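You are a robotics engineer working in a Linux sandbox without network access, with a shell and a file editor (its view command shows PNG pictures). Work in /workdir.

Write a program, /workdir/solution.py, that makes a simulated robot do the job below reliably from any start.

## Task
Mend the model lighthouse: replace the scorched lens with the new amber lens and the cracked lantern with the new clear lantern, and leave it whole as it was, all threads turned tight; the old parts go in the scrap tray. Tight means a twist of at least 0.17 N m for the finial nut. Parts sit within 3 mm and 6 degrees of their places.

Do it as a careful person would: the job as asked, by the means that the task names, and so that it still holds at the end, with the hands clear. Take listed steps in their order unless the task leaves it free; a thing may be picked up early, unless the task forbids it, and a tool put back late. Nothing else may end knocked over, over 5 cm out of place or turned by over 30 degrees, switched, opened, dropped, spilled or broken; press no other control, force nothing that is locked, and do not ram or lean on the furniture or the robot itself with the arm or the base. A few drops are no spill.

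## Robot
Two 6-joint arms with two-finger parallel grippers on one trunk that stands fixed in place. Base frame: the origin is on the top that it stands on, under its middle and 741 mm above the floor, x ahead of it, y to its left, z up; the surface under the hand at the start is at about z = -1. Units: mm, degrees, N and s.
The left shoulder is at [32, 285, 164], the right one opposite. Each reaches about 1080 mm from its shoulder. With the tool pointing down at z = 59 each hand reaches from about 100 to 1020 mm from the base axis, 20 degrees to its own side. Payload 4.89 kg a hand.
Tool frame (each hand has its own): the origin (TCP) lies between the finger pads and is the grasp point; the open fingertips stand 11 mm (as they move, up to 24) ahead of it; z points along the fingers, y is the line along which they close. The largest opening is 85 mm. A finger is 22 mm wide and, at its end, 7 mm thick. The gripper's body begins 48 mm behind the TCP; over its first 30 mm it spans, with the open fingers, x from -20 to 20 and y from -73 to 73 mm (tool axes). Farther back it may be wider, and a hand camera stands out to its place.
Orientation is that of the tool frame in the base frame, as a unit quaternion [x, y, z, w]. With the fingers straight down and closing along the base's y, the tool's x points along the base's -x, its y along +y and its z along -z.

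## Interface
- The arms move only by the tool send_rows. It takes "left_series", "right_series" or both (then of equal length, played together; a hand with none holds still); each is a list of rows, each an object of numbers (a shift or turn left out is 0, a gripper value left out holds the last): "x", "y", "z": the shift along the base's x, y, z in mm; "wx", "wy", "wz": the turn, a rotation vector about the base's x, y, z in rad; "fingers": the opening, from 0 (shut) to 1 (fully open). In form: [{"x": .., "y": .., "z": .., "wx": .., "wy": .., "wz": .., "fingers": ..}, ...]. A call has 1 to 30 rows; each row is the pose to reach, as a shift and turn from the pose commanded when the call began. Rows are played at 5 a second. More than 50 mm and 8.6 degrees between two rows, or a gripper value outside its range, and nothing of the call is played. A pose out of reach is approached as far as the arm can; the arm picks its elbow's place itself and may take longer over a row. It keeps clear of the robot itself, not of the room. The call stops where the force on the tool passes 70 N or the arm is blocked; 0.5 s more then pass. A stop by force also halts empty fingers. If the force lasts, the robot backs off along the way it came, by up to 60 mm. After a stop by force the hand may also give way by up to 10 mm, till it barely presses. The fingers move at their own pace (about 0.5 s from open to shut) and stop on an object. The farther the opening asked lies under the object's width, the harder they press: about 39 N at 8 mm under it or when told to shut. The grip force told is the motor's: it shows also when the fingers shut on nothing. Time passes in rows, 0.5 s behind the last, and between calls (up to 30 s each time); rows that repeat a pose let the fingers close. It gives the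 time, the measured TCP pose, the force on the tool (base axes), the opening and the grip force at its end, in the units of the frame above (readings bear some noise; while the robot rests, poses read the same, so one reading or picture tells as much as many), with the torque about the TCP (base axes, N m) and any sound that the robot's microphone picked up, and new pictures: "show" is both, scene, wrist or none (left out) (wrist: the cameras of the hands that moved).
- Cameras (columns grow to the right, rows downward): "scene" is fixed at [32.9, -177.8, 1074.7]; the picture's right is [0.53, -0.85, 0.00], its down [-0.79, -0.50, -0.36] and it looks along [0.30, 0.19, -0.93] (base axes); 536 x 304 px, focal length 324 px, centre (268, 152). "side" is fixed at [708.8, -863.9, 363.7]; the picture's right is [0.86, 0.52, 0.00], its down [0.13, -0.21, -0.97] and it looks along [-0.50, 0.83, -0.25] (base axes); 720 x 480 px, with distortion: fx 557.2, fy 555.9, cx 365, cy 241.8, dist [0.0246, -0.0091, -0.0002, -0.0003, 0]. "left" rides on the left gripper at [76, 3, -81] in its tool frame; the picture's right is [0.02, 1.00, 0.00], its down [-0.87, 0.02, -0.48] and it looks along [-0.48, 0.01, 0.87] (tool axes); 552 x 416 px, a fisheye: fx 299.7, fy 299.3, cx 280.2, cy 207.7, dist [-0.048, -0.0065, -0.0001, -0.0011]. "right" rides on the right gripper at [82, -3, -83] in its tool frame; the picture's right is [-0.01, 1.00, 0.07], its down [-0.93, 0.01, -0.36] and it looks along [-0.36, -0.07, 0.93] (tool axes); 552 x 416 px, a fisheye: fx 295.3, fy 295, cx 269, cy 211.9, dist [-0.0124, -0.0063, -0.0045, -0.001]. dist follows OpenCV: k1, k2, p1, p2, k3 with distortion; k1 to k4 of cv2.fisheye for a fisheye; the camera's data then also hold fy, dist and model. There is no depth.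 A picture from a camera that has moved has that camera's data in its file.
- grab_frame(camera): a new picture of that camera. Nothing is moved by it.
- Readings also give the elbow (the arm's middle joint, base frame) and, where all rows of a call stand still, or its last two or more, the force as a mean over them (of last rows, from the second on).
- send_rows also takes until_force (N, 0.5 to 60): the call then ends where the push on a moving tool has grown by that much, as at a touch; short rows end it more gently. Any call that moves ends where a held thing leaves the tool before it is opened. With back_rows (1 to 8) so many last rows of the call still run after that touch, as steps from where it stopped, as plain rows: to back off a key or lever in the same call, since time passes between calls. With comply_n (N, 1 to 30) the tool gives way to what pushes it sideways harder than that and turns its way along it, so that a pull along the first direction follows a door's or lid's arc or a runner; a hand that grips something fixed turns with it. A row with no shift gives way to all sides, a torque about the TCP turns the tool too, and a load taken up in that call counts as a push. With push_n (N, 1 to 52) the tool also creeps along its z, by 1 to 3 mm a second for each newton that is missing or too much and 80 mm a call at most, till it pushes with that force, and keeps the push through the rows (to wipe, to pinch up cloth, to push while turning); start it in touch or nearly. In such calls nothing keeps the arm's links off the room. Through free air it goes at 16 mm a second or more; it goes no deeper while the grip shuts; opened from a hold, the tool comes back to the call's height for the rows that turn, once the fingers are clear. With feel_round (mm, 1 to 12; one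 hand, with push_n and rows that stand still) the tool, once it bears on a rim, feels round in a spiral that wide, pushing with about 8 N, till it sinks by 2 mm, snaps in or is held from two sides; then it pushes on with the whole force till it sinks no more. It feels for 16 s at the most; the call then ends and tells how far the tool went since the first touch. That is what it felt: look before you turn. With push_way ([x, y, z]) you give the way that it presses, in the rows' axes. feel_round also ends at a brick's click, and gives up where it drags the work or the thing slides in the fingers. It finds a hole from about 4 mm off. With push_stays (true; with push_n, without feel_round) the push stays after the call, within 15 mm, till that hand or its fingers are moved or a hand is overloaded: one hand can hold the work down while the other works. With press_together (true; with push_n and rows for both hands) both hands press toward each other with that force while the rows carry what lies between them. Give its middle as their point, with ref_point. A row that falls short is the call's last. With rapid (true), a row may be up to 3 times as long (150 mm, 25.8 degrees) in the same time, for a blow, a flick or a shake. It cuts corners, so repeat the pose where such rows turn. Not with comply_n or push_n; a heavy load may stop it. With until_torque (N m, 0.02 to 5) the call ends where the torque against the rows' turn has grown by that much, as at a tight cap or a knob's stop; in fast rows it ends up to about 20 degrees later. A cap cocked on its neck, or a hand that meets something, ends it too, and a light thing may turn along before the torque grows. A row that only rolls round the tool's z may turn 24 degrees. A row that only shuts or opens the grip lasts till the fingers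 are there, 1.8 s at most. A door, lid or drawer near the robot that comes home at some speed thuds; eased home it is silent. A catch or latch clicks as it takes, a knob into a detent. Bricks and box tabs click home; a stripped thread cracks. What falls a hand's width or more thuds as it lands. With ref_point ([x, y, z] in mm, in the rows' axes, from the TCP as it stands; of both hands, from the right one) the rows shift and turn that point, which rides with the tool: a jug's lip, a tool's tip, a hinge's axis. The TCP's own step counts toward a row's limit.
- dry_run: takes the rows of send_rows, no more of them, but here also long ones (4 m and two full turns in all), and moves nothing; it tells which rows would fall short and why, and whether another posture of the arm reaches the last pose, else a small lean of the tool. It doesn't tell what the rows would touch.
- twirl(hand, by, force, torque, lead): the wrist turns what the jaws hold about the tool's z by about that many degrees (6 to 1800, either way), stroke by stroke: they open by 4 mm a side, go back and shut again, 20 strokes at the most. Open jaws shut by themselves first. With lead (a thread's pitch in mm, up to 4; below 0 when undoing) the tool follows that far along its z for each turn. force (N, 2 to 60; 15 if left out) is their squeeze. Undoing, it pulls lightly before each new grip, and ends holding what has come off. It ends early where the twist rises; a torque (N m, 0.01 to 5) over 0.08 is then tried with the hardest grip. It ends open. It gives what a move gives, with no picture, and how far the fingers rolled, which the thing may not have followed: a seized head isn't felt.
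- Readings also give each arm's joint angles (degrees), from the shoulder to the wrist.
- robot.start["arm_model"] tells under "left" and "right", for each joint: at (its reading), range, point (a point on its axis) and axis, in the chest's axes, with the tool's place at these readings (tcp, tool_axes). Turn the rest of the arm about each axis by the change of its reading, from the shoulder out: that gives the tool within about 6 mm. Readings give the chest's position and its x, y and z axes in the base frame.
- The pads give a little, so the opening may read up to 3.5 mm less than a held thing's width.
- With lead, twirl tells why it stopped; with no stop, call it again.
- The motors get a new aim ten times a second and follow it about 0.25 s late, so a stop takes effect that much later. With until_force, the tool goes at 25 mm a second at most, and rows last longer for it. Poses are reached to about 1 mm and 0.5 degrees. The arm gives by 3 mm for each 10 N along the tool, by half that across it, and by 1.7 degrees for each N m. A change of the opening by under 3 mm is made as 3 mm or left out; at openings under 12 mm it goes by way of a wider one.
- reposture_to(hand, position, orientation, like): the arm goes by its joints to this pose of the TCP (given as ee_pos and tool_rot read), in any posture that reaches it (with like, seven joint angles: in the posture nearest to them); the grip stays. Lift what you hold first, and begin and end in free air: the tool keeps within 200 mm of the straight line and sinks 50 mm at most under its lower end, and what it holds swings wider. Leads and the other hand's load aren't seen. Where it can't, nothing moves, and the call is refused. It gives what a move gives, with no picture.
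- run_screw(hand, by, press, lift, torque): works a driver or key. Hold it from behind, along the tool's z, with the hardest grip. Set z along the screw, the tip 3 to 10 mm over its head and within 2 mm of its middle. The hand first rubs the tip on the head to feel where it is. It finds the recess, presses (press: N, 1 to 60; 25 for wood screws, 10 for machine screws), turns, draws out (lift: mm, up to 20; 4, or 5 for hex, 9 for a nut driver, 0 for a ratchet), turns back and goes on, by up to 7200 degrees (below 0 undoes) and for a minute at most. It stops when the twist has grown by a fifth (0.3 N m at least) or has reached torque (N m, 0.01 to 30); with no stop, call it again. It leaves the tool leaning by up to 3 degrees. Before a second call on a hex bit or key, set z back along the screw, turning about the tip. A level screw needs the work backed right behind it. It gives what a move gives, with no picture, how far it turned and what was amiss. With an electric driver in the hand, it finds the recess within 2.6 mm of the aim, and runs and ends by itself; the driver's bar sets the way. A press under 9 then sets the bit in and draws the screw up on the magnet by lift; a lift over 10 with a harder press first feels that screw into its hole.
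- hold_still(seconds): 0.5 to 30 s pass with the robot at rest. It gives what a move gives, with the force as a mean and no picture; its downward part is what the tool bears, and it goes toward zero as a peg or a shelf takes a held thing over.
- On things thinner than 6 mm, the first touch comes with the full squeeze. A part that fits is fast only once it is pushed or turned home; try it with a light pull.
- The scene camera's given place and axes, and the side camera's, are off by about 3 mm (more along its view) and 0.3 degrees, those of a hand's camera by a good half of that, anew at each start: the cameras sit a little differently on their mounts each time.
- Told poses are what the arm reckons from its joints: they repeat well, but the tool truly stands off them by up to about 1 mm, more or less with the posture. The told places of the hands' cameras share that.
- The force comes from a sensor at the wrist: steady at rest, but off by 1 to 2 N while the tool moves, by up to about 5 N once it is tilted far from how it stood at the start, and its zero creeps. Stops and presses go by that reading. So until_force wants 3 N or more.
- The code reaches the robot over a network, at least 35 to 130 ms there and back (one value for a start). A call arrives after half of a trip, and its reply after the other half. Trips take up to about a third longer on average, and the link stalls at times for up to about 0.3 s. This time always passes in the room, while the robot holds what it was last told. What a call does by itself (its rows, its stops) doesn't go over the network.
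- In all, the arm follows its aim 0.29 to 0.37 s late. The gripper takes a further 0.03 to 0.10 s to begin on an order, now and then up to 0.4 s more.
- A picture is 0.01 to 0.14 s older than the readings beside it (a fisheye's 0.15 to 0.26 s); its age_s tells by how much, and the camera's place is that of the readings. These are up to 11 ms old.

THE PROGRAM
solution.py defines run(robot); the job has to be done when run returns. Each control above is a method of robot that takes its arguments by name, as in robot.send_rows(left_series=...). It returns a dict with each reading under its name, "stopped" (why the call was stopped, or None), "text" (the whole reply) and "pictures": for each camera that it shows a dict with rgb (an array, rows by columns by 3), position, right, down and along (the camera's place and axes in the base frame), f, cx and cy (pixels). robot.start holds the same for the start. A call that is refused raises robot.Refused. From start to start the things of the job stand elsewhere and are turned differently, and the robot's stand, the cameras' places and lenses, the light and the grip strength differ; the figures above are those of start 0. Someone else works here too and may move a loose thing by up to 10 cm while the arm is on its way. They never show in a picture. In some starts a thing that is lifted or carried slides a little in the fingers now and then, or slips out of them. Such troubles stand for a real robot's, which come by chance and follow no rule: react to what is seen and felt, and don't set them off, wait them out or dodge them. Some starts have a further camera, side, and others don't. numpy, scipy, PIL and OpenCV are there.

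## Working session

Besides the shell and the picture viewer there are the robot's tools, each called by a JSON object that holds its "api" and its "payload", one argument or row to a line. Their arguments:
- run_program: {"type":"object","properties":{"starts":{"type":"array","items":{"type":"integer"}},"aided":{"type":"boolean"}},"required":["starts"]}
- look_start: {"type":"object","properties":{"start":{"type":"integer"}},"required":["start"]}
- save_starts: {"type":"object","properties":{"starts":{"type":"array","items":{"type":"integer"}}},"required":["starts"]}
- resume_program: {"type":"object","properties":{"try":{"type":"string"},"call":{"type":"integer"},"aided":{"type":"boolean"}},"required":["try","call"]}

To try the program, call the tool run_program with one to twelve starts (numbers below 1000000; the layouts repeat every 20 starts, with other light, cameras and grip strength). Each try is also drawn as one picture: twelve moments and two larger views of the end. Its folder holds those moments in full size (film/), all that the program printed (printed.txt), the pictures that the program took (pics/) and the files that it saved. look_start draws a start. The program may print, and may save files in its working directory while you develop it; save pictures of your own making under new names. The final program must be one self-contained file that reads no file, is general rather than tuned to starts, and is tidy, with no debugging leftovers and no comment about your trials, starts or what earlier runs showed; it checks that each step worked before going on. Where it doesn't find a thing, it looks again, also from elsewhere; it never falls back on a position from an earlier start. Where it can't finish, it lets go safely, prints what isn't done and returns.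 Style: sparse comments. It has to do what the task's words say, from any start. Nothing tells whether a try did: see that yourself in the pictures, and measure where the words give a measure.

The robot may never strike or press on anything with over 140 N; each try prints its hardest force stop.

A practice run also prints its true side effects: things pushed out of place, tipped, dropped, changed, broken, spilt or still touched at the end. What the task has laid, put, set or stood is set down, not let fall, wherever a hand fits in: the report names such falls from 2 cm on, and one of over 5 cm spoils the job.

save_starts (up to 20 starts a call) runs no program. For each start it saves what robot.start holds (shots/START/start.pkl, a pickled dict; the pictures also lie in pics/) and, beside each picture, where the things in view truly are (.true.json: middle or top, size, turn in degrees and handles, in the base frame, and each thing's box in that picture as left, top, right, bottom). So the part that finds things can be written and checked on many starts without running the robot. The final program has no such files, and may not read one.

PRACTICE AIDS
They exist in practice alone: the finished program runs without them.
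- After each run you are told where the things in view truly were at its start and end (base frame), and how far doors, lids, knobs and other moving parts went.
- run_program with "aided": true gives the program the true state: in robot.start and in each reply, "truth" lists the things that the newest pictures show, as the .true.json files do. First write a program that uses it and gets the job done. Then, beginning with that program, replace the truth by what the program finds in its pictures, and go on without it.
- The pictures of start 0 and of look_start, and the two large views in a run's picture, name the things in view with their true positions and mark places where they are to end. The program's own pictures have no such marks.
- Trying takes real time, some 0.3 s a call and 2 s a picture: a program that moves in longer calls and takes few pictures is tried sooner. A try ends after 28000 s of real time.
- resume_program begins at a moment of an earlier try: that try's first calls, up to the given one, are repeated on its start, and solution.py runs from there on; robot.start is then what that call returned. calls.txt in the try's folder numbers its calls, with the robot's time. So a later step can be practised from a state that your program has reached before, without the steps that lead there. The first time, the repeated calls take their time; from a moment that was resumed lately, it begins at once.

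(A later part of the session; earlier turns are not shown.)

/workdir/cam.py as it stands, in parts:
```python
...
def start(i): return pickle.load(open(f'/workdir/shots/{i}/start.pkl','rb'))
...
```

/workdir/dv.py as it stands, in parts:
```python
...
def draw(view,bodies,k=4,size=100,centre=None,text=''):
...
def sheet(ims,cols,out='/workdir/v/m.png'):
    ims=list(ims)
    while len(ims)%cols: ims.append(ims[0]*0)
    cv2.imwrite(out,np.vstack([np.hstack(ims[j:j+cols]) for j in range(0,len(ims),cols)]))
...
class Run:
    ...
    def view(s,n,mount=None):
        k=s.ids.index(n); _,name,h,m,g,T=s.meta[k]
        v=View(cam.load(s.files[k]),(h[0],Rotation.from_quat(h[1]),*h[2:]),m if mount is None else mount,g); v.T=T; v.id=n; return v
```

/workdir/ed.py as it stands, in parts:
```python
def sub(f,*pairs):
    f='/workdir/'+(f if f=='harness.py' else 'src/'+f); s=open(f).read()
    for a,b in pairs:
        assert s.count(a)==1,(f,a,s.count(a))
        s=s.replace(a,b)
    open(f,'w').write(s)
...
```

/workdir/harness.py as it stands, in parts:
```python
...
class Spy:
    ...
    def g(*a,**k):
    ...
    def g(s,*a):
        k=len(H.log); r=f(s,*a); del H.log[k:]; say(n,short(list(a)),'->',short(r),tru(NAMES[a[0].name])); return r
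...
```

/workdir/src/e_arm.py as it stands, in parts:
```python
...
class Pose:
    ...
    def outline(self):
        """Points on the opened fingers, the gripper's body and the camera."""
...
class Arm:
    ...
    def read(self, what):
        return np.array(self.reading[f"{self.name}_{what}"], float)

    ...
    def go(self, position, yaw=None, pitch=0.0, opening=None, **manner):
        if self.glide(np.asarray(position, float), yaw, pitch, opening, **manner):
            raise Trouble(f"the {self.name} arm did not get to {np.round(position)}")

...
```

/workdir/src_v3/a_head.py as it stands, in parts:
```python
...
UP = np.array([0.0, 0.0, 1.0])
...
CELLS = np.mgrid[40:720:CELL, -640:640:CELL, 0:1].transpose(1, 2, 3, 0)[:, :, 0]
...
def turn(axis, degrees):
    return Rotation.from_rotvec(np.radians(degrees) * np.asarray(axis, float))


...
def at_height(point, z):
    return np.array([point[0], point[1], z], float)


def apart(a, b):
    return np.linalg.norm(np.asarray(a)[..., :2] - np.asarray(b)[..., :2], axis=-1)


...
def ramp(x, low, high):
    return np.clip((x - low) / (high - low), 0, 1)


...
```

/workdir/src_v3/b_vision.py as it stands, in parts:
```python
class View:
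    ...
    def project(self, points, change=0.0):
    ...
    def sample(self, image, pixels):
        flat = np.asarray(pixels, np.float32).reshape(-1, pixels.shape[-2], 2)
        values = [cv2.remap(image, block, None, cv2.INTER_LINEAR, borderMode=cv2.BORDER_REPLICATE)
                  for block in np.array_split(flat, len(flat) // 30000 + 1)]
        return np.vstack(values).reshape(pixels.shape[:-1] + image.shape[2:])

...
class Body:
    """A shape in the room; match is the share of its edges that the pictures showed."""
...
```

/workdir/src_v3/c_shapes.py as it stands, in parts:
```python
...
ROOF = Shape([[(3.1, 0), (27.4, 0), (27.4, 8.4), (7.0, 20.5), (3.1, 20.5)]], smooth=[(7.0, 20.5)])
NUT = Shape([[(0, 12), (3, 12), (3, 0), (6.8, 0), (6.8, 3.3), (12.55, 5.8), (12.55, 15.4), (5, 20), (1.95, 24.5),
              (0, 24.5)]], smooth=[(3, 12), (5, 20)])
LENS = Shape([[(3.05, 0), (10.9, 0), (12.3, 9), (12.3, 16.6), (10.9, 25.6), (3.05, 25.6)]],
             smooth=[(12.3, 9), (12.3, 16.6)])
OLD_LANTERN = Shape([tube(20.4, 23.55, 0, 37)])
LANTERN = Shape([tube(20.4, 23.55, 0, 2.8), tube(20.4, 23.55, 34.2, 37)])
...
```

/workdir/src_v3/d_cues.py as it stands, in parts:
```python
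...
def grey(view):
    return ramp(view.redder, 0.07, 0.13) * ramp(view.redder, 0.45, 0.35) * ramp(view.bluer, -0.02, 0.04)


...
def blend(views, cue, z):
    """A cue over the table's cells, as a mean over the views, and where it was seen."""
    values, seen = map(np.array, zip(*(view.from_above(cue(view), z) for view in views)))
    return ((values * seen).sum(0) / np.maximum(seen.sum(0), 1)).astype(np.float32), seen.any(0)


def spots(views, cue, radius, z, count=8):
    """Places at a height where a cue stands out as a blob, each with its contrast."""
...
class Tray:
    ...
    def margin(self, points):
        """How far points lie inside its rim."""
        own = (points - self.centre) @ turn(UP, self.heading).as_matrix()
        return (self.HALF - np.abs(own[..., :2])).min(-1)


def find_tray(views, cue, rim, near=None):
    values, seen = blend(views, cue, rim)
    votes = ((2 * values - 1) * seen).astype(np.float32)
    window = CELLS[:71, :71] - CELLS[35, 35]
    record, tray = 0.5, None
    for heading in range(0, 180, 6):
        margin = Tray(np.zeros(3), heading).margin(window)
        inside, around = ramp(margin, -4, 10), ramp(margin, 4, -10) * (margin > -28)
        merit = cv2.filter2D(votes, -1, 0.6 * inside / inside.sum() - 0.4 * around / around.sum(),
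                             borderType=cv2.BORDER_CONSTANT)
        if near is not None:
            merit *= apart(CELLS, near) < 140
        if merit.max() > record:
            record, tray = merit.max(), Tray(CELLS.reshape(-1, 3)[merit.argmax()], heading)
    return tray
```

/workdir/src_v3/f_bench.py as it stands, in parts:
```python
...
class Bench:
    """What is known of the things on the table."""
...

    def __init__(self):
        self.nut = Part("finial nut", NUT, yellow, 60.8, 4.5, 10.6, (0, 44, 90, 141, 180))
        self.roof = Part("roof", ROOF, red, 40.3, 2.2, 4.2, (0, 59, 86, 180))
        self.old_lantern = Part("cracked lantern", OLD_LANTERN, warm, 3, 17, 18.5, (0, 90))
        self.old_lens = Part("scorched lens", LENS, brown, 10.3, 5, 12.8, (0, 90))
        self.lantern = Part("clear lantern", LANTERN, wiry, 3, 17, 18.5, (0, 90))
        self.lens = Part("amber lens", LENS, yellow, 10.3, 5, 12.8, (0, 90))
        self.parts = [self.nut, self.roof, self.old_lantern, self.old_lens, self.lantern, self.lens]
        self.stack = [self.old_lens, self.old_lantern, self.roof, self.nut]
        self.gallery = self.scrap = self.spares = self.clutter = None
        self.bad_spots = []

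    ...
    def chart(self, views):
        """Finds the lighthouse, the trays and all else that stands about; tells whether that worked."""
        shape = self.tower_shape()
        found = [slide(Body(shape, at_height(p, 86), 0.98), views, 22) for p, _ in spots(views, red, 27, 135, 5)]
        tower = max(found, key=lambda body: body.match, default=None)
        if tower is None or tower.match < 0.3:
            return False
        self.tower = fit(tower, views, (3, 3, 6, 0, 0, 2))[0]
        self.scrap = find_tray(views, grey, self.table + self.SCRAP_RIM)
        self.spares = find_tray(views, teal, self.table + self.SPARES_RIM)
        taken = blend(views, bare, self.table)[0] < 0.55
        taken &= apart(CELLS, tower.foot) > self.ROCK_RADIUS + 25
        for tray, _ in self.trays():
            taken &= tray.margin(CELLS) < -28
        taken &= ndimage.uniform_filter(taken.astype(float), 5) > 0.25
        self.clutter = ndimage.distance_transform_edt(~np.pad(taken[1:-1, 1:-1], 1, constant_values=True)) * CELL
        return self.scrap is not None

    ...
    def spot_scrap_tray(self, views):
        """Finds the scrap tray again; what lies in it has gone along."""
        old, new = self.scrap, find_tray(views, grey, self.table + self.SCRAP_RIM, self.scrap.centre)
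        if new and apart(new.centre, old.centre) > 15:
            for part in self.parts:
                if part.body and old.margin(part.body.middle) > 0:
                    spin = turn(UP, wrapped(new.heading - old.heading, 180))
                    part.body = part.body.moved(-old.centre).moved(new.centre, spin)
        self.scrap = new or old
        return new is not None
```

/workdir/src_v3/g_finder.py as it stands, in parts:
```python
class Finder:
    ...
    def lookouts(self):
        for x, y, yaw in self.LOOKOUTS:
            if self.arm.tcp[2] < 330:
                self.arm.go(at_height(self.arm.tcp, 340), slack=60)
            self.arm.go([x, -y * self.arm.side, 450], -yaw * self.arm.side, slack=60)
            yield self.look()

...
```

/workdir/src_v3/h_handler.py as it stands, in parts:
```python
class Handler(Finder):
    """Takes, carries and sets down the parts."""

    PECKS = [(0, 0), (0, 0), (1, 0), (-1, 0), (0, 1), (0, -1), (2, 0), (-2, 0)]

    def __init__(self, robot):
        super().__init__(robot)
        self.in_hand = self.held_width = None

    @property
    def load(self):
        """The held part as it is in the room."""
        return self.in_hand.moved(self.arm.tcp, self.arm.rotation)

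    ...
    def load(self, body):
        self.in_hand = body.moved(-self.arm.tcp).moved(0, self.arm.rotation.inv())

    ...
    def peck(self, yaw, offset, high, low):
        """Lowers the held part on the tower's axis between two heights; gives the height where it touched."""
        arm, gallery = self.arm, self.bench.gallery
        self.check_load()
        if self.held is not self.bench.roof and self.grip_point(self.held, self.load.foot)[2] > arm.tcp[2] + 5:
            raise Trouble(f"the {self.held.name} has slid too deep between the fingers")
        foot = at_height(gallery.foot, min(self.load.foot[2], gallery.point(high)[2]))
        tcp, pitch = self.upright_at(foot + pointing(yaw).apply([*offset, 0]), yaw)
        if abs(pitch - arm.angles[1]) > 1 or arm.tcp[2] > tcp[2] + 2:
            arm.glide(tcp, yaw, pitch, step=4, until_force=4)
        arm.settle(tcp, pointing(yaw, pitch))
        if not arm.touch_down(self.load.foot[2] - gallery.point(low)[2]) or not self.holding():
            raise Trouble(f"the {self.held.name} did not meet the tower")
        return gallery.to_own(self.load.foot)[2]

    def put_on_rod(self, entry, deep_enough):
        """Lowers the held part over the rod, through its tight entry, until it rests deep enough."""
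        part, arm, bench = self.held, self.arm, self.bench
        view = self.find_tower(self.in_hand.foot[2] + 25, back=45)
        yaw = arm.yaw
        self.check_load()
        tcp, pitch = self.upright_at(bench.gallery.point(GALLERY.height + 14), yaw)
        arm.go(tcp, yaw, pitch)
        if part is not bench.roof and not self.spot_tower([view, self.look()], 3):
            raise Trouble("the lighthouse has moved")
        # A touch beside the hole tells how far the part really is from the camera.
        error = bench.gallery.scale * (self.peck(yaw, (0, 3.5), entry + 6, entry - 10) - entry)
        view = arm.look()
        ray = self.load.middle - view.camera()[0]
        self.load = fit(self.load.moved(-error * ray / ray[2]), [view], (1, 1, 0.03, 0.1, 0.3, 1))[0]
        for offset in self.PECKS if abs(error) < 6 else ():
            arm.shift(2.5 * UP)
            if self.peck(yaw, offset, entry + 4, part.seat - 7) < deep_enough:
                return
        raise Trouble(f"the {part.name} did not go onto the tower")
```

View /workdir/v/m.png

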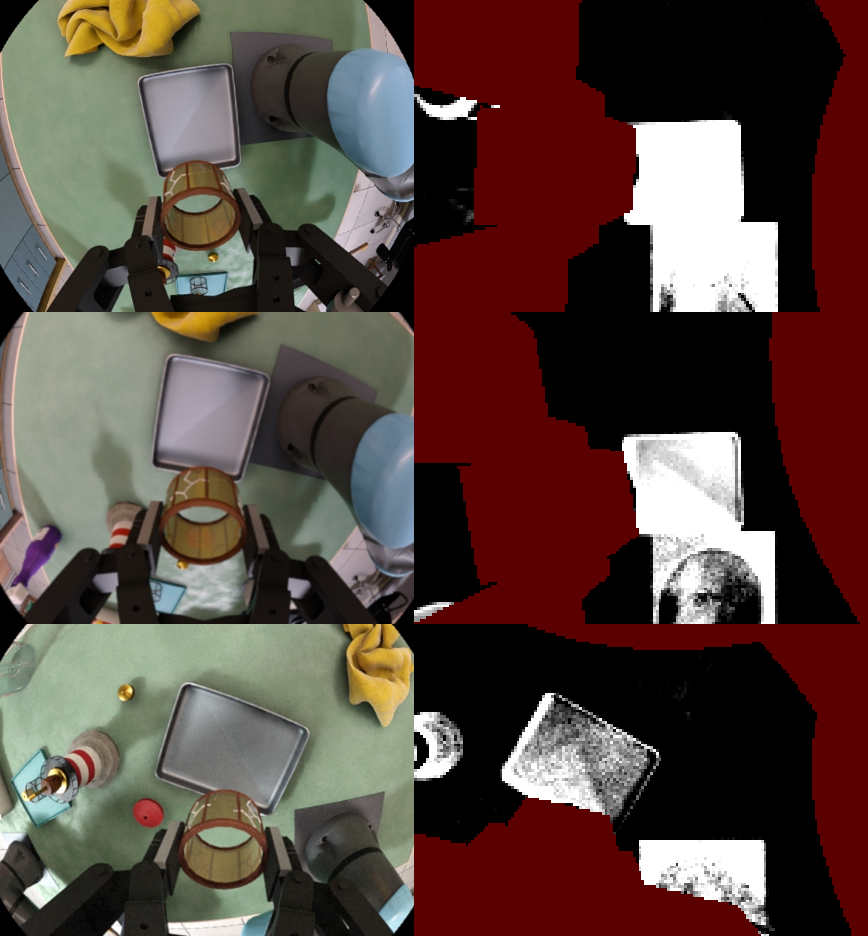

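```bash
cd /workdir && sed -n 1,110p src/b_vision.py; cat > t19.py <<'E'
from dv import *
import re
out=[];seen=set()
for d in sorted(glob.glob('runs/0[2-9]*_start*'),reverse=True):
    s=int(d.split('start')[1])
    try: R=Run(d[5:]); L=open(d+'/log.txt').read()
    except Exception: continue
    if s in seen or 'survey' not in L or len(R.meta[0])<6: continue
    try: V=[R.view(n) for n in R.ids[:3]]
    except Exception as e: continue
    T={}
    for v in V: T.update(v.T)
    if 'scrap tray' not in T: continue
    seen.add(s); t=T['scrap tray']; tr=Tray(np.r_[t['centre'][:2],0],t['yaw']); z=t['foot_top_z'][1]
    r,ok=blend(V,lambda v:v.redder,z); b,_=blend(V,lambda v:v.bluer,z); g,_=blend(V,grey,z)
    m=tr.margin(CELLS); i=(m>10)&ok; o=(m<-15)&(m>-60)&ok
    print(s,'in r',np.percentile(r[i],[10,50,90]),'b',np.percentile(b[i],[10,50,90]),'out r',np.percentile(r[o],[20,50,70]),'b',np.percentile(b[o],[20,50,70]),'cue %.2f %.2f'%(g[i].mean(),g[o].mean()))
E
python3 t19.py | sort -k 1,1n | sed 's/  */ /g' | awk '{print}' | sort -t'e' -k2,2n | head -16
```

```text
class View:
    """A hand camera's picture, with the hand as it stood and the error of the camera's mount."""

    def __init__(self, picture, hand, mount, ground=None):
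        self.rgb = np.ascontiguousarray(picture["rgb"], np.uint8)
        u, _, vt = np.linalg.svd(np.array([picture[k] for k in ("right", "down", "along")], float))
        self.told_axes = u @ vt
        self.told_position = np.array(picture["position"], float)
        self.focal = np.array([picture["f"], picture.get("fy", picture["f"])], float)
        self.centre = np.array([picture["cx"], picture["cy"]], float) - 0.5
        self.fisheye = picture.get("model") == "fisheye"
        dist = list(picture.get("dist", [0, 0]))
        self.dist = np.array([1] + (dist if self.fisheye else dist[:2]), float)[::-1]
        self.hand, self.mount = hand, mount
        self.size = np.array(self.rgb.shape[1::-1])
        r, g, b = cv2.split(cv2.GaussianBlur(self.rgb.astype(np.float32), (0, 0), 0.7))
        self.tones = cv2.merge([(r + g + b) / 3, 0.7 * (r - g), 0.5 * ((r + g) / 2 - b)])
        tint = cv2.merge([np.log((r + 12) / (g + 12)), np.log((b + 12) / (g + 12))])
        if ground is None:
            colours, seen = self.from_above(tint, 0)
            ground = np.median(colours[seen & (apart(CELLS, [330, 0]) < 280)], axis=0)
        self.ground = ground
        self.redder, self.bluer = cv2.split(tint - ground)

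    @cached_property
    def grain(self):
        """Each pixel's edge direction as a doubled angle, up to 1 long where the edge is clear."""
        x, y = (cv2.Sobel(self.tones, -1, *way, scale=0.25) for way in ((1, 0), (0, 1)))
        xx, yy, xy = ((a * b).sum(-1) for a, b in ((x, x), (y, y), (x, y)))
        strength = np.sqrt(xx + yy) + 1e-3
        return cv2.merge([xx - yy, 2 * xy]) / (strength * (strength + 12))[..., None]

    def pixel_size(self, point):
        return np.linalg.norm(self.told_position - point) / self.focal[0]

    def camera(self, change=0.0):
        mount = self.mount + change
        axes = Rotation.from_rotvec(mount[3:], degrees=True).as_matrix() @ self.told_axes
        return self.told_position + mount[:3] @ self.told_axes, axes

    def project(self, points, change=0.0):
        position, axes = self.camera(change)
        q = (points - position) @ axes.T
        radius = np.hypot(q[..., 0], q[..., 1]) + 1e-9
        angle = np.arctan2(radius, q[..., 2])
        angle = np.minimum(angle, 1.4) if self.fisheye else np.tan(np.minimum(angle, 1.0))
        spread = angle * np.polyval(self.dist, angle ** 2) / radius
        return q[..., :2] * spread[..., None] * self.focal + self.centre

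    def shows(self, pixels, margin=3):
        inside = ((pixels > margin) & (pixels < self.size - 1 - margin)).all(-1)
        if self.fisheye:
            inside &= np.linalg.norm((pixels - self.centre) / self.focal, axis=-1) < 0.98
        return inside

    def sample(self, image, pixels):
        flat = np.asarray(pixels, np.float32).reshape(-1, pixels.shape[-2], 2)
        values = [cv2.remap(image, block, None, cv2.INTER_LINEAR, borderMode=cv2.BORDER_REPLICATE)
                  for block in np.array_split(flat, len(flat) // 30000 + 1)]
        return np.vstack(values).reshape(pixels.shape[:-1] + image.shape[2:])

    def from_above(self, image, z):
        """The image laid onto the cells of the table at a height, and which of them are in sight."""
        points = CELLS + z * UP
        pixels = self.project(points)
        return self.sample(image, pixels), self.shows(pixels) & ~self.behind_hand(points)

    def behind_hand(self, points):
        hidden = np.zeros(points.shape[:-1], bool)
        tcp, rotation, opening, held = self.hand
        eye = (self.camera()[0] - tcp) @ rotation.as_matrix()
        rays = (points - tcp) @ rotation.as_matrix() - eye + 1e-9
        half, tip = opening / 2 - 0.7, tip_reach(opening)
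        pad = np.array([[-12, half, -60], [12, half + 15, tip + 1]])
        linkage = np.array([[-20, half + 3, -90], [20, max(half + 35, 66), tip - 30]])
        load = [np.array([[-held, -held, -2], [held, held, tip + 12]])] if held else []
        for box in [pad, linkage, pad * [1, -1, 1], linkage * [1, -1, 1]] + load:
            a, b = (box[0] - eye) / rays, (box[1] - eye) / rays
            hidden |= np.minimum(a, b).max(-1).clip(0) < np.maximum(a, b).min(-1).clip(None, 1)
        return hidden


class Shape:
    """Round bodies about one axis, each given by its (radius, height) section."""

    GRID = 4

    def __init__(self, sections, rings=(), smooth=()):
        self.sections = [np.array(s, float) for s in sections]
        self.rims = np.array([c for s in sections for c in s if c[0] and c not in smooth] + list(rings), float)
        self.radius, self.height = np.vstack(self.sections).max(0)
        solid = np.zeros((int(self.height + 3) * self.GRID, int(self.radius + 3) * self.GRID), np.uint8)
        for section in self.sections:
            cv2.fillPoly(solid, [np.round((section + [0, 1]) * self.GRID).astype(np.int32)], 1)
        self.solid = cv2.erode(solid, np.ones((3, 3), np.uint8)) > 0

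    def carrying(self, other, z):
        both = Shape([s.tolist() for s in self.sections] + [(s + [0, z]).tolist() for s in other.sections])
        both.rims = np.vstack([self.rims, other.rims + [0, z]])
        return both

    def hides(self, points, eye, length=70):
        steps = np.arange(0.8, length, 1.2)[:, None]
        path = points[:, None] + unit(eye - points)[:, None] * steps
        column = np.round(np.hypot(path[..., 0], path[..., 1]) * self.GRID).astype(int)
        row = np.round((path[..., 2] + 1) * self.GRID).astype(int)
        rows, columns = self.solid.shape
        return self.solid[row.clip(0, rows - 1), column.clip(0, columns - 1)].any(1)

    def edges(self, eye, spacing):
71 in r [0.13 0.14 0.15] b [0.13 0.14 0.15] out r [0. 0.02 0.03] b [-0.04 -0.02 -0.01] cue 0.94 0.02
53 in r [0.13 0.15 0.16] b [0.11 0.11 0.14] out r [0.01 0.02 0.03] b [-0.05 -0.03 -0.01] cue 0.96 0.00
21 in r [0.17 0.17 0.18] b [0.06 0.06 0.07] out r [0. 0.01 0.02] b [-0.07 -0.03 -0.02] cue 0.99 0.00
32 in r [0.21 0.23 0.23] b [0.11 0.11 0.13] out r [0.01 0.02 0.03] b [-0.08 -0.03 -0.02] cue 0.99 0.00
72 in r [0.17 0.18 0.19] b [0.05 0.06 0.07] out r [0.01 0.02 0.03] b [-0.06 -0.03 -0.02] cue 0.99 0.00
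31 in r [0.17 0.18 0.19] b [0.14 0.15 0.15] out r [-0.01 0.01 0.03] b [-0.06 -0.04 -0.02] cue 1.00 0.02
33 in r [0.2 0.23 0.24] b [0.08 0.09 0.11] out r [0.01 0.02 0.03] b [-0.1 -0.05 -0.02] cue 1.00 0.01
51 in r [0.21 0.22 0.23] b [0.17 0.17 0.18] out r [-0.01 0.02 0.04] b [-0.08 -0.04 -0.02] cue 1.00 0.02
52 in r [0.22 0.24 0.24] b [0.07 0.08 0.09] out r [0. 0.02 0.03] b [-0.09 -0.04 -0.02] cue 1.00 0.00
61 in r [0.17 0.19 0.2 ] b [0.12 0.12 0.14] out r [0. 0.02 0.03] b [-0.07 -0.03 -0.02] cue 1.00 0.00
67 in r [0.22 0.22 0.23] b [0.11 0.12 0.13] out r [0. 0.02 0.03] b [-0.09 -0.05 -0.02] cue 1.00 0.00
73 in r [0.19 0.2 0.21] b [0.14 0.14 0.16] out r [0.01 0.03 0.04] b [-0.08 -0.04 -0.02] cue 1.00 0.00
91 in r [0.2 0.21 0.21] b [0.1 0.11 0.11] out r [-0.01 0.01 0.02] b [-0.08 -0.04 -0.01] cue 1.00 0.02
```

```bash
cd /workdir && ls runs | wc -l; ls runs | tr '\n' ' ' | cut -c1-900; echo; du -sh runs; ls runs/048_start60 runs/019_start2* | head -20; df -h /workdir | tail -1; nproc
```

```text
146
002_start1 003_start1 004_start1 005_start1 006_start1 007_start1 008_start1 009_start1 010_start1 011_start1 012_start1 014_start6 016_start9 017_start9 018_start1 019_start20 019_start21 019_start22 019_start23 019_start24 019_start25 019_start26 019_start27 019_start28 019_start29 020_start30 020_start31 020_start32 020_start33 020_start34 020_start35 020_start36 020_start37 020_start38 020_start39 021_start21 022_start21 023_start21 024_start29 025_start20 025_start22 025_start23 025_start24 026_start25 026_start26 026_start27 026_start28 026_start29 026_start30 026_start31 026_start32 027_start21 027_start33 027_start34 027_start35 027_start36 027_start37 027_start38 027_start39 027_start40 027_start41 027_start42 027_start43 028_start37 029_start37 030_start37 031_start37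 032_start41 033_start41 034_start45 034_start47 034_start51 034_start53 034_start56 034_start58 035_start37 036

3.7G	runs
runs/019_start20:
calls.txt
film
film.png
look.pkl
pics
printed.txt
solution.py

runs/019_start21:
calls.txt
film
film.png
look.pkl
pics
printed.txt
solution.py

runs/019_start22:
calls.txt
/dev/vda        252G  5.4G   76G   7% /
2
```

```bash
cd /workdir && ls runs/048_start60 runs/048_start60/pics | head -24 | tr '\n' ' '; cat > t19.py <<'E'
from dv import *
import re
data=[];seen=set()
for d in sorted(glob.glob('runs/0[2-9]*_start*'),reverse=True):
    s=int(d.split('start')[1])
    try: R=Run(d[5:]); L=open(d+'/log.txt').read()
    except Exception: continue
    if s in seen or 'survey' not in L or len(R.meta[0])<6: continue
    T=[m[5]['scrap tray'] for m in R.meta if 'scrap tray' in m[5]]
    if not T: print(d,'no truth'); continue
    if len(R.files)!=len(R.ids): print(d,len(R.files),len(R.ids)); continue
    seen.add(s)
    close=[int(l.split()[0]) for l in L.split('\n') if 'find_tray' in l and int(l.split()[0])>40][:2]
    data.append((d[5:],R.ids[:3],close))
pickle.dump(data,open('t19.pkl','wb')); print(len(data))
E
python3 t19.py | tail -12
```

```text
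runs/048_start60: calls.txt film film.png log.txt pics printed.txt solution.py states.pkl views.pkl  runs/048_start60/pics: 000_left.json 000_left.png 000_right.json 000_right.png 000_scene.json 000_scene.png 000_side.json 000_side.png 007_right.json 007_right.png 011_right.json 011_right.png 71
```

```bash
cd /workdir && cat > t20.py <<'E'
from dv import *
import sys
def grey2(view):
    return ramp(view.redder + view.bluer, 0.1, 0.17) * ramp(np.abs(view.redder - 0.23), 0.2, 0.15) * ramp(view.bluer, -0.02, 0.04)
plates=(np.abs(CELLS[...,0]-60)<108)&(np.abs(np.abs(CELLS[...,1])-420)<108)
def merits(views,cue,rim,mask):
    values, seen = blend(views, cue, rim)
    if mask: values=values*~plates
    votes = ((2 * values - 1) * seen).astype(np.float32)
    window = CELLS[:71, :71] - CELLS[35, 35]; M=[]
    for heading in range(0, 180, 6):
        margin = Tray(np.zeros(3), heading).margin(window)
        inside, around = ramp(margin, -4, 10), ramp(margin, 4, -10) * (margin > -28)
        M.append(cv2.filter2D(votes, -1, 0.6 * inside / inside.sum() - 0.4 * around / around.sum(), borderType=cv2.BORDER_CONSTANT))
    return np.array(M)
res={}
for name,ids,close in pickle.load(open('t19.pkl','rb')):
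    R=Run(name)
    for kind,group in [('survey',ids)]+[('close',[c]) for c in close if c in R.ids]:
        V=[R.view(n) for n in group]; T={}
        for v in V: T.update(v.T)
        if 'scrap tray' not in T: continue
        t=T['scrap tray']; z=t['foot_top_z'][1]
        for cue,mask in((grey,0),(grey2,1)):
            M=merits(V,cue,z,mask); h,i,j=np.unravel_index(M.argmax(),M.shape); far=apart(CELLS,t['centre'])>60
            res.setdefault((kind,cue.__name__),[]).append((name,round(float(M.max()),2),round(float((M*far).max()),2),round(float(apart(CELLS[i,j],t['centre']))),round((h*6-t['yaw']+90)%180-90)))
for k,r in res.items():
    print(k,len(r)); print('  low',sorted(r,key=lambda x:x[1])[:4]); print('  far',sorted(r,key=lambda x:x[1]-x[2])[:3]); print('  err',sorted(r,key=lambda x:-x[3])[:4])
E
timeout 570 python3 t20.py
```

```text
('survey', 'grey') 12
  low [('049_start71', 0.85, 0.55, 6, 0), ('043_start53', 0.86, 0.51, 4, 3), ('043_start51', 0.88, 0.65, 2, 0), ('026_start31', 0.88, 0.56, 6, 0)]
  far [('043_start51', 0.88, 0.65, 2, 0), ('049_start73', 0.93, 0.69, 5, -3), ('048_start67', 0.89, 0.61, 4, 1)]
  err [('049_start71', 0.85, 0.55, 6, 0), ('026_start31', 0.88, 0.56, 6, 0), ('049_start73', 0.93, 0.69, 5, -3), ('048_start67', 0.89, 0.61, 4, 1)]
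('survey', 'grey2') 12
  low [('043_start51', 0.88, 0.55, 2, 0), ('026_start31', 0.88, 0.54, 2, 0), ('049_start71', 0.89, 0.56, 2, 0), ('048_start67', 0.89, 0.48, 4, 1)]
  far [('049_start71', 0.89, 0.56, 2, 0), ('043_start51', 0.88, 0.55, 2, 0), ('026_start31', 0.88, 0.54, 2, 0)]
  err [('049_start73', 0.93, 0.43, 5, 3), ('048_start67', 0.89, 0.48, 4, 1), ('026_start32', 0.95, 0.46, 4, 2), ('049_start61', 0.93, 0.46, 3, 1)]
('close', 'grey') 126
  low [('056_start77', 0.41, 0.41, 237, 19), ('049_start71', 0.51, 0.51, 239, 30), ('025_start22', 0.55, 0.31, 5, -1), ('043_start53', 0.56, 0.4, 5, 3)]
  far [('056_start77', 0.41, 0.41, 237, 19), ('049_start71', 0.51, 0.51, 239, 30), ('039_start37', 0.82, 0.82, 1, 1)]
  err [('049_start71', 0.51, 0.51, 239, 30), ('056_start77', 0.41, 0.41, 237, 19), ('060_start84', 0.66, 0.61, 21, -86), ('025_start24', 0.69, 0.49, 21, -86)]
('close', 'grey2') 126
  low [('060_start84', 0.76, 0.48, 3, 4), ('048_start63', 0.76, 0.44, 0, 1), ('056_start77', 0.77, 0.34, 1, 1), ('044_start49', 0.77, 0.42, 6, -2)]
  far [('048_start69', 0.8, 0.75, 4, -2), ('060_start82', 0.81, 0.61, 2, -1), ('060_start82', 0.85, 0.63, 2, -1)]
  err [('025_start20', 0.83, 0.41, 12, 3), ('060_start86', 0.79, 0.35, 9, 4), ('048_start62', 0.82, 0.4, 9, -1), ('043_start46', 0.81, 0.36, 9, -2)]
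```

```bash
cd /workdir && python3 - <<'E'
from ed import *
sub('d_cues.py',('''    return ramp(view.redder, 0.07, 0.13) * ramp(view.redder, 0.45, 0.35) * ramp(view.bluer, -0.02, 0.04)
''','''    paler = ramp(view.redder + view.bluer, 0.1, 0.17)
    return paler * ramp(np.abs(view.redder - 0.23), 0.2, 0.15) * ramp(view.bluer, -0.02, 0.04)
'''),('''def find_tray(views, cue, rim, near=None):
    values, seen = blend(views, cue, rim)
    votes = ((2 * values - 1) * seen).astype(np.float32)
''','''def find_tray(views, cue, rim, barred, near=None):
    values, seen = blend(views, cue, rim)
    votes = ((2 * values * ~barred - 1) * seen).astype(np.float32)
'''),('record, tray = 0.5, None','record, tray = 0.6, None'))
sub('f_bench.py',('''    def __init__(self):
        self.nut''','''    def __init__(self, arms):
        self.base_plates = np.any([np.abs(CELLS - arm.base)[..., :2].max(-1) < 108 for arm in arms], axis=0)
        self.nut'''),
('grey, self.table + self.SCRAP_RIM)','grey, self.table + self.SCRAP_RIM, self.base_plates)'),
('teal, self.table + self.SPARES_RIM)','teal, self.table + self.SPARES_RIM, self.base_plates)'),
('''        old, new = self.scrap, find_tray(views, grey, self.table + self.SCRAP_RIM, self.scrap.centre)
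''','''        old, new = self.scrap, find_tray(views, grey, self.table + self.SCRAP_RIM, self.base_plates, self.scrap.centre)
'''))
sub('g_finder.py',('Bench()','Bench(self.arms)'),('self.arm.go(at_height(self.arm.tcp, 340), slack=60)','self.arm.go(at_height(self.arm.tcp, 340), slack=100)'))
sub('h_handler.py',('PECKS = [(0, 0), (0, 0), (1, 0), (-1, 0), (0, 1), (0, -1), (2, 0), (-2, 0)]','PECKS = [turn(UP, 137.5 * k).apply([0.55 * k ** 0.5, 0, 0]) for k in (0, *range(14))]'),
('apply([*offset, 0])','apply(offset)'),('(0, 3.5), entry','(0, 3.5, 0), entry'))
E
cat > t21.py <<'E'
from dv import *
src=open('t20.py').read(); exec(src[src.index('plates='):src.index('res={}')])
res={}
for name,ids,close in pickle.load(open('t19.pkl','rb')):
    R=Run(name); V=[R.view(n) for n in ids]
    for nm,cue in(('scrap tray',grey),('spares tray',teal)):
        T=[m[5][nm] for m in R.meta if nm in m[5]]
        if not T: continue
        t=T[0]; M=merits(V,cue,t['foot_top_z'][1],1); h,i,j=np.unravel_index(M.argmax(),M.shape); far=apart(CELLS,t['centre'])>60
        res.setdefault(nm,[]).append((name,round(float(M.max()),2),round(float((M*far).max()),2),round(float(apart(CELLS[i,j],t['centre']))),round((h*6-t['yaw']+90)%180-90)))
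for k,r in res.items():
    print(k,len(r)); print('  low',sorted(r,key=lambda x:x[1])[:5]); print('  far',sorted(r,key=lambda x:x[1]-x[2])[:3]); print('  err',sorted(r,key=lambda x:-x[3])[:4])
E
timeout 570 python3 t21.py; python3 -c "
import pickle;s=pickle.load(open('shots/0/start.pkl','rb'));print(s['chest position'],s['arm_model']['left']['point'][0])"
```

```text
scrap tray 71
  low [('049_start68', 0.86, 0.51, 2, 3), ('060_start89', 0.87, 0.58, 4, -2), ('044_start49', 0.87, 0.57, 8, -2), ('034_start58', 0.87, 0.4, 5, -1), ('048_start69', 0.88, 0.57, 4, -2)]
  far [('060_start89', 0.87, 0.58, 4, -2), ('048_start66', 0.89, 0.59, 1, -2), ('044_start49', 0.87, 0.57, 8, -2)]
  err [('044_start49', 0.87, 0.57, 8, -2), ('048_start63', 0.92, 0.5, 6, 1), ('044_start45', 0.89, 0.44, 6, 0), ('060_start84', 0.92, 0.56, 5, -2)]
spares tray 71
  low [('056_start80', 0.76, 0.38, 5, -3), ('048_start78', 0.77, 0.44, 1, 1), ('026_start32', 0.77, 0.46, 5, 2), ('034_start58', 0.78, 0.43, 1, 1), ('049_start72', 0.79, 0.47, 3, 2)]
  far [('049_start68', 0.79, 0.5, 3, -3), ('043_start52', 0.79, 0.5, 3, 2), ('060_start88', 0.82, 0.51, 3, -3)]
  err [('043_start56', 0.84, 0.46, 9, 2), ('060_start89', 0.82, 0.42, 7, -3), ('056_start80', 0.76, 0.38, 5, -3), ('048_start79', 0.82, 0.45, 5, -3)]
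[-0.1, -0.1, 164.0] [60.0, 420.0, 0.0]
```

```bash
cd /workdir && grep -c "coloured . -> False" runs/0{39,43,44,48,49,56,60}_*/log.txt | grep -v ":0"; cat > t22.py <<'E'
from dv import *
import re
cues={'finial nut':(yellow,NUT),'roof':(red,ROOF),'cracked lantern':(warm,OLD_LANTERN),'scorched lens':(brown,LENS),'amber lens':(yellow,LENS)}
res={};tw=[]
for name,ids,close in pickle.load(open('t19.pkl','rb')):
    R=Run(name); V=[R.view(n) for n in ids]
    t=[m[5]['lighthouse tower'] for m in R.meta if 'lighthouse tower' in m[5]][0]
    S=spots(V,red,27,135,5); k=[i for i,(p,c) in enumerate(S) if apart(p,t['centre'])<22]
    tw.append((name,k[:1],round(float(S[k[0]][1]),2) if k else 0,round(float(apart(S[k[0]][0],t['centre']))) if k else 0))
    if name<'039': continue
    part=None
    for l in open(R.dir+'/log.txt'):
        m=re.search(r' recognise ([a-z ]+) B',l)
        if m: part=m[1]
        m=re.search(r'<- recognise B\(\[(.*?)\] s(\S+) t(\S+) m(\S+)\)',l)
        if m and part in cues and float(m[3])<1:
            n=int(l.split()[0]); v=R.view(max(i for i in R.ids if i<=n)); cue,shape=cues[part]; body=Body(shape,np.array(m[1].split(),float),float(m[2]))
            _, pixels, _, _ = body.outline(v)
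            own, w = (float(v.sample(c(v), 0.85 * pixels + 0.15 * v.project(body.middle)).mean()) for c in (cue, warm))
            res.setdefault(part,[]).append((name[4:],n,round(own/w,2),round(w,2),float(m[4])))
print(sorted(tw,key=lambda x:x[2])[:5],sorted(tw,key=lambda x:-x[3])[:3],[t for t in tw if t[1]>[1]])
for k,r in res.items():
    print(k,len(r))
    for j,nm in((2,'ratio'),(3,'warm'),(4,'match')): print('  ',nm,sorted(r,key=lambda x:x[j])[:3])
E
timeout 570 python3 t22.py
```

```text
runs/044_start40/log.txt:5
[('043_start54', [0], 0.3, 17), ('043_start52', [0], 0.31, 9), ('043_start50', [0], 0.31, 12), ('060_start86', [0], 0.32, 6), ('043_start53', [0], 0.32, 12)] [('043_start54', [0], 0.3, 17), ('060_start90', [0], 0.33, 16), ('056_start74', [0], 0.34, 16)] []
roof 244
   ratio [('start83', 235, 0.64, 0.99, 0.88), ('start83', 230, 0.7, 0.99, 0.86), ('start83', 705, 0.75, 1.0, 0.96)]
   warm [('start46', 187, 0.95, 0.89, 0.85), ('start46', 182, 0.97, 0.91, 0.85), ('start70', 494, 0.93, 0.92, 0.95)]
   match [('start87', 161, 0.91, 0.98, 0.77), ('start78', 159, 0.87, 1.0, 0.8), ('start57', 438, 0.98, 0.93, 0.8)]
cracked lantern 100
   ratio [('start91', 184, 1.0, 0.98, 0.79), ('start91', 189, 1.0, 0.98, 0.73), ('start90', 196, 1.0, 0.98, 0.72)]
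   warm [('start40', 219, 1.0, 0.45, 0.79), ('start40', 222, 1.0, 0.47, 0.75), ('start74', 365, 1.0, 0.58, 0.85)]
   match [('start78', 192, 1.0, 0.91, 0.58), ('start41', 180, 1.0, 0.97, 0.59), ('start40', 184, 1.0, 0.99, 0.6)]
scorched lens 100
   ratio [('start74', 442, 0.46, 0.45, 0.85), ('start77', 423, 0.5, 0.81, 0.85), ('start74', 439, 0.5, 0.62, 0.87)]
   warm [('start77', 420, 0.89, 0.39, 0.88), ('start47', 455, 0.95, 0.39, 0.85), ('start74', 442, 0.46, 0.45, 0.85)]
   match [('start78', 223, 0.97, 1.0, 0.43), ('start52', 310, 0.93, 0.99, 0.43), ('start54', 242, 0.86, 0.99, 0.44)]
amber lens 150
   ratio [('start79', 258, 0.88, 1.0, 0.89), ('start79', 255, 0.93, 1.0, 0.86), ('start79', 291, 0.93, 1.0, 0.77)]
   warm [('start81', 252, 0.98, 0.5, 0.87), ('start68', 257, 0.98, 0.56, 0.89), ('start86', 259, 0.99, 0.59, 0.89)]
   match [('start57', 314, 1.0, 1.0, 0.6), ('start57', 350, 1.0, 1.0, 0.62), ('start49', 373, 0.99, 1.0, 0.63)]
finial nut 112
   ratio [('start79', 393, 0.86, 1.0, 0.81), ('start79', 390, 0.89, 1.0, 0.86), ('start69', 598, 0.9, 0.9, 0.73)]
   warm [('start69', 407, 1.0, 0.8, 0.82), ('start70', 534, 1.0, 0.82, 0.87), ('start49', 546, 1.0, 0.85, 0.89)]
   match [('start69', 682, 0.92, 0.92, 0.7), ('start35', 407, 0.92, 1.0, 0.7), ('start69', 598, 0.9, 0.9, 0.73)]
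```

```bash
cd /workdir && sed -n 110,271p src/b_vision.py; cat > t23.py <<'E'
from dv import *
import re
out=[]
for name,ids,close in pickle.load(open('t19.pkl','rb')):
    if name<'039': continue
    R=Run(name); ctx=None
    for l in open(R.dir+'/log.txt'):
        m=re.search(r'  (take_off|pick_up|install|release|recover) ',l)
        if m: ctx=m[1]
        m=re.search(r' recognise ([a-z ]+) B.*\) \[(V.*)\]',l)
        if m: part=m[1]; vs=[int(x[1:]) for x in m[2].split(',')]
        m=re.search(r'<- recognise B\(\[(.*?)\] s(\S+) t(\S+) m(\S+)\)',l)
        if m and float(m[3])<1: out.append((ctx,part,name,vs,np.array(m[1].split(),float),float(m[2]),float(m[4])))
pickle.dump(out,open('t23.pkl','wb'))
for key in sorted({o[:2]+(len(o[3]),) for o in out if o[0]!='pick_up' or o[1]=='clear lantern'}):
    print(key,np.percentile([o[-1] for o in out if o[:2]+(len(o[3]),)==key],[0,10,50,90]))
ims=[]
for o in sorted((o for o in out if o[1]=='scorched lens'),key=lambda o:o[-1])[:3]+sorted((o for o in out if o[1]=='clear lantern'),key=lambda o:o[-1])[:3]:
    ims.append(draw(Run(o[2]).view(o[3][-1]),[Body(LENS if 'lens' in o[1] else LANTERN,o[4],o[5])],k=4 if 'lens' in o[1] else 2.5,size=90 if 'lens' in o[1] else 144,text=f'{o[2]} {o[3]} {o[-1]}'))
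sheet(ims,3)
E
python3 t23.py
```

```text
    def edges(self, eye, spacing):
        """Points and directions of the rims and outlines that are seen from eye."""
        points, ways = [], []
        for r, z in self.rims:
            a = np.linspace(0, 2 * np.pi, 2 * int(np.pi * r / spacing) + 4, endpoint=False)
            points.append(np.c_[r * np.cos(a), r * np.sin(a), z + 0 * a])
            ways.append(np.c_[-np.sin(a), np.cos(a), 0 * a])
        bearing, distance = np.arctan2(eye[1], eye[0]), np.hypot(eye[0], eye[1]) + 1e-6
        for section in self.sections:
            for (r0, z0), (r1, z1) in zip(section, section[1:]):
                if z1 - z0 < 1:
                    continue
                grazing = (r0 + (r1 - r0) / (z1 - z0) * (eye[2] - z0)) / distance
                if abs(grazing) >= 1:
                    continue
                count = int(np.hypot(r1 - r0, z1 - z0) / spacing) + 1
                for a in bearing + np.arccos(grazing) * np.array([-1, 1]):
                    low, high = (np.array([r * np.cos(a), r * np.sin(a), z]) for r, z in ((r0, z0), (r1, z1)))
                    points.append(low + np.outer((np.arange(count) + 0.5) / count, high - low))
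                    ways.append(np.tile(unit(high - low), (count, 1)))
        points, ways = np.vstack(points), np.vstack(ways)
        seen = ~self.hides(points, eye)
        return points[seen], ways[seen]


@dataclass(frozen=True, eq=False)
class Body:
    """A shape in the room; match is the share of its edges that the pictures showed."""

    shape: Shape
    foot: np.ndarray
    scale: float
    rotation: Rotation = LEVEL
    match: float = 0.0

    @property
    def axis(self):
        return self.rotation.apply(UP)

    @property
    def tilt(self):
        return np.degrees(np.arccos(np.clip(self.axis[2], -1, 1)))

    @property
    def lying(self):
        return 10 < self.tilt < 170

    @property
    def middle(self):
        return self.point(self.shape.height / 2)

    @property
    def bottom(self):
        r, z = np.vstack(self.shape.sections).T
        return self.foot[2] + self.scale * (z * self.axis[2] - r * np.hypot(*self.axis[:2])).min()

    def point(self, z):
        return self.foot + self.axis * z * self.scale

    def resting_on(self, place):
        return replace(self, foot=self.foot + place - at_height(self.middle, self.bottom))

    def moved(self, shift, rotation=LEVEL):
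        return replace(self, foot=shift + rotation.apply(self.foot), rotation=rotation * self.rotation)

    def to_room(self, points):
        return self.foot + self.scale * points @ self.rotation.as_matrix().T

    def to_own(self, points):
        return (points - self.foot) @ self.rotation.as_matrix() / self.scale

    def changed(self, change):
        """Shifted (3 values), leaned about its middle (2, degrees) and scaled (1, percent)."""
        rotation = self.rotation * Rotation.from_rotvec([change[3], change[4], 0], degrees=True)
        scale = self.scale * (1 + change[5] / 100)
        foot = self.middle + change[:3] - rotation.apply(UP) * scale * self.shape.height / 2
        return replace(self, foot=foot, scale=scale, rotation=rotation)

    def outline(self, view, spacing=3.0):
        """Its edges in the view: own points, their pixels, their normals, and the share in sight."""
        eye = view.camera()[0]
        points, ways = self.shape.edges(self.to_own(eye), spacing * view.pixel_size(self.middle))
        pixels = view.project(self.to_room(points))
        along = unit(view.project(self.to_room(points + 0.1 * ways)) - pixels)
        seen = view.shows(pixels) & ~view.behind_hand(self.to_room(points))
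        return points[seen], pixels[seen], along[seen, ::-1] * [1, -1], seen.mean()


def best(bodies):
    return max(bodies, key=lambda body: body.match)


def nearest_edges(view, pixels, normals, reach):
    """Offset and strength of the likeliest edge along each normal."""
    steps = np.arange(-reach - 1, reach + 1.01, 0.5)
    tones = view.sample(view.tones, pixels[:, None] + normals[:, None] * steps[:, None])
    slope = np.linalg.norm(tones[:, 2:] - tones[:, :-2], axis=-1)
    before, here, after = slope[:, :-2], slope[:, 1:-1], slope[:, 2:]
    steps = steps[2:-2]
    merit = (here >= before) * (here > after) * np.sqrt(here) * np.exp(-(steps / reach) ** 2)
    peak = np.arange(len(pixels)), merit.argmax(1)
    bend = np.minimum(before[peak] - 2 * here[peak] + after[peak], -1e-3)
    offset = steps[peak[1]] + np.clip(0.25 * (before[peak] - after[peak]) / bend, -0.5, 0.5)
    return offset, here[peak] * (merit[peak] > 0)


def fit(body, views, freedom, mount_freedom=(0,) * 6, reaches=(4, 3, 2, 1.5, 1.5)):
    """Draws a body onto its edges in the views; each freedom is the spread allowed to one value.

    Gives the body and the change of the camera's mount that goes with it."""
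    spread = np.r_[freedom, mount_freedom].astype(float)
    free = np.flatnonzero(spread)
    change, match = np.zeros(12), 0.0
    for reach in reaches:
        slopes, misses, strengths = [], [], []
        nudged = [change + 0.01 * np.eye(12)[k] for k in free]
        current, others = body.changed(change), [body.changed(c) for c in nudged]
        for view in views:
            points, _, normals, _ = current.outline(view)
            if len(points) < 8:
                continue
            pixels = view.project(current.to_room(points), change[6:])
            offset, strength = nearest_edges(view, pixels, normals, reach)
            moved = np.array([view.project(b.to_room(points), c[6:]) for b, c in zip(others, nudged)])
            slopes.append(((moved - pixels) * normals).sum(-1).T / 0.01)
            misses.append(offset)
            strengths.append(strength)
        if not slopes:
            return replace(body, match=0.0), np.zeros(6)
        slope, miss = np.vstack(slopes), np.concatenate(misses)
        trust = np.clip((np.concatenate(strengths) - 2) / 5, 0, 1)
        prior, step = np.diag(spread[free] ** -2.0), np.zeros(len(free))
        for _ in range(4):
            weight = 0.5 * trust / (1 + ((miss - slope @ step) / (0.35 * reach)) ** 2) ** 2
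            step = np.linalg.solve(slope.T * weight @ slope + prior, slope.T * weight @ miss - prior @ change[free])
        change[free] += step
        match = float(np.mean(trust * (np.abs(miss - slope @ step) < 0.8)))
    return replace(body.changed(change), match=match), change[6:]


def fit_height(body, views, rises=(-3, 0, 3, 6)):
    return best(fit(body.moved(rise * UP), views, (0.1, 0.1, 2, 0, 0, 0))[0] for rise in rises)


def slide(body, views, reach):
    """Shifts a body over the level, by up to reach, to where its edges agree best with the views."""
    outlines = [(view, *body.outline(view, 3.5)) for view in views]
    outlines = [o for o in outlines if len(o[1]) >= 8 and o[4] > 0.3]
    if not outlines:
        return replace(body, match=0.0)
    step = 1.5 * min(view.pixel_size(body.middle) for view, *_ in outlines)
    shifts = np.mgrid[-reach:reach:step, -reach:reach:step, 0:1].reshape(3, -1).T
    shifts = shifts[apart(shifts, [0, 0]) <= reach]
    merit = 0
    for view, points, _, normals, _ in outlines:
        few = slice(None, None, len(points) // 150 + 1)
        grain = view.sample(view.grain, view.project(body.to_room(points[few]) + shifts[:, None]))
        x, y = normals[few].T
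        merit += (grain * np.c_[x * x - y * y, 2 * x * y]).sum(-1).mean(1) / len(outlines)
    return replace(body, foot=body.foot + shifts[merit.argmax()], match=float(merit.max()))


('pick_up', 'clear lantern', 1) [0.46 0.47 0.53 0.58]
('pick_up', 'clear lantern', 2) [0.6  0.65 0.73 0.78]
('pick_up', 'clear lantern', 3) [0.6  0.65 0.73 0.78]
('pick_up', 'clear lantern', 4) [0.78 0.78 0.78 0.78]
('release', 'amber lens', 1) [0.62 0.65 0.76 0.84]
('release', 'clear lantern', 1) [0.42 0.45 0.53 0.58]
('release', 'roof', 1) [0.8  0.84 0.87 0.9 ]
('take_off', 'amber lens', 1) [0.77 0.78 0.79 0.81]
('take_off', 'amber lens', 2) [0.73 0.74 0.77 0.8 ]
('take_off', 'clear lantern', 1) [0.64 0.64 0.64 0.64]
('take_off', 'clear lantern', 2) [0.57 0.57 0.57 0.57]
('take_off', 'cracked lantern', 1) [0.63 0.7  0.77 0.81]
('take_off', 'cracked lantern', 2) [0.58 0.64 0.68 0.73]
('take_off', 'roof', 1) [0.8  0.84 0.87 0.89]
('take_off', 'roof', 2) [0.77 0.84 0.87 0.9 ]
('take_off', 'scorched lens', 1) [0.56 0.62 0.76 0.87]
('take_off', 'scorched lens', 2) [0.43 0.49 0.63 0.74]
```

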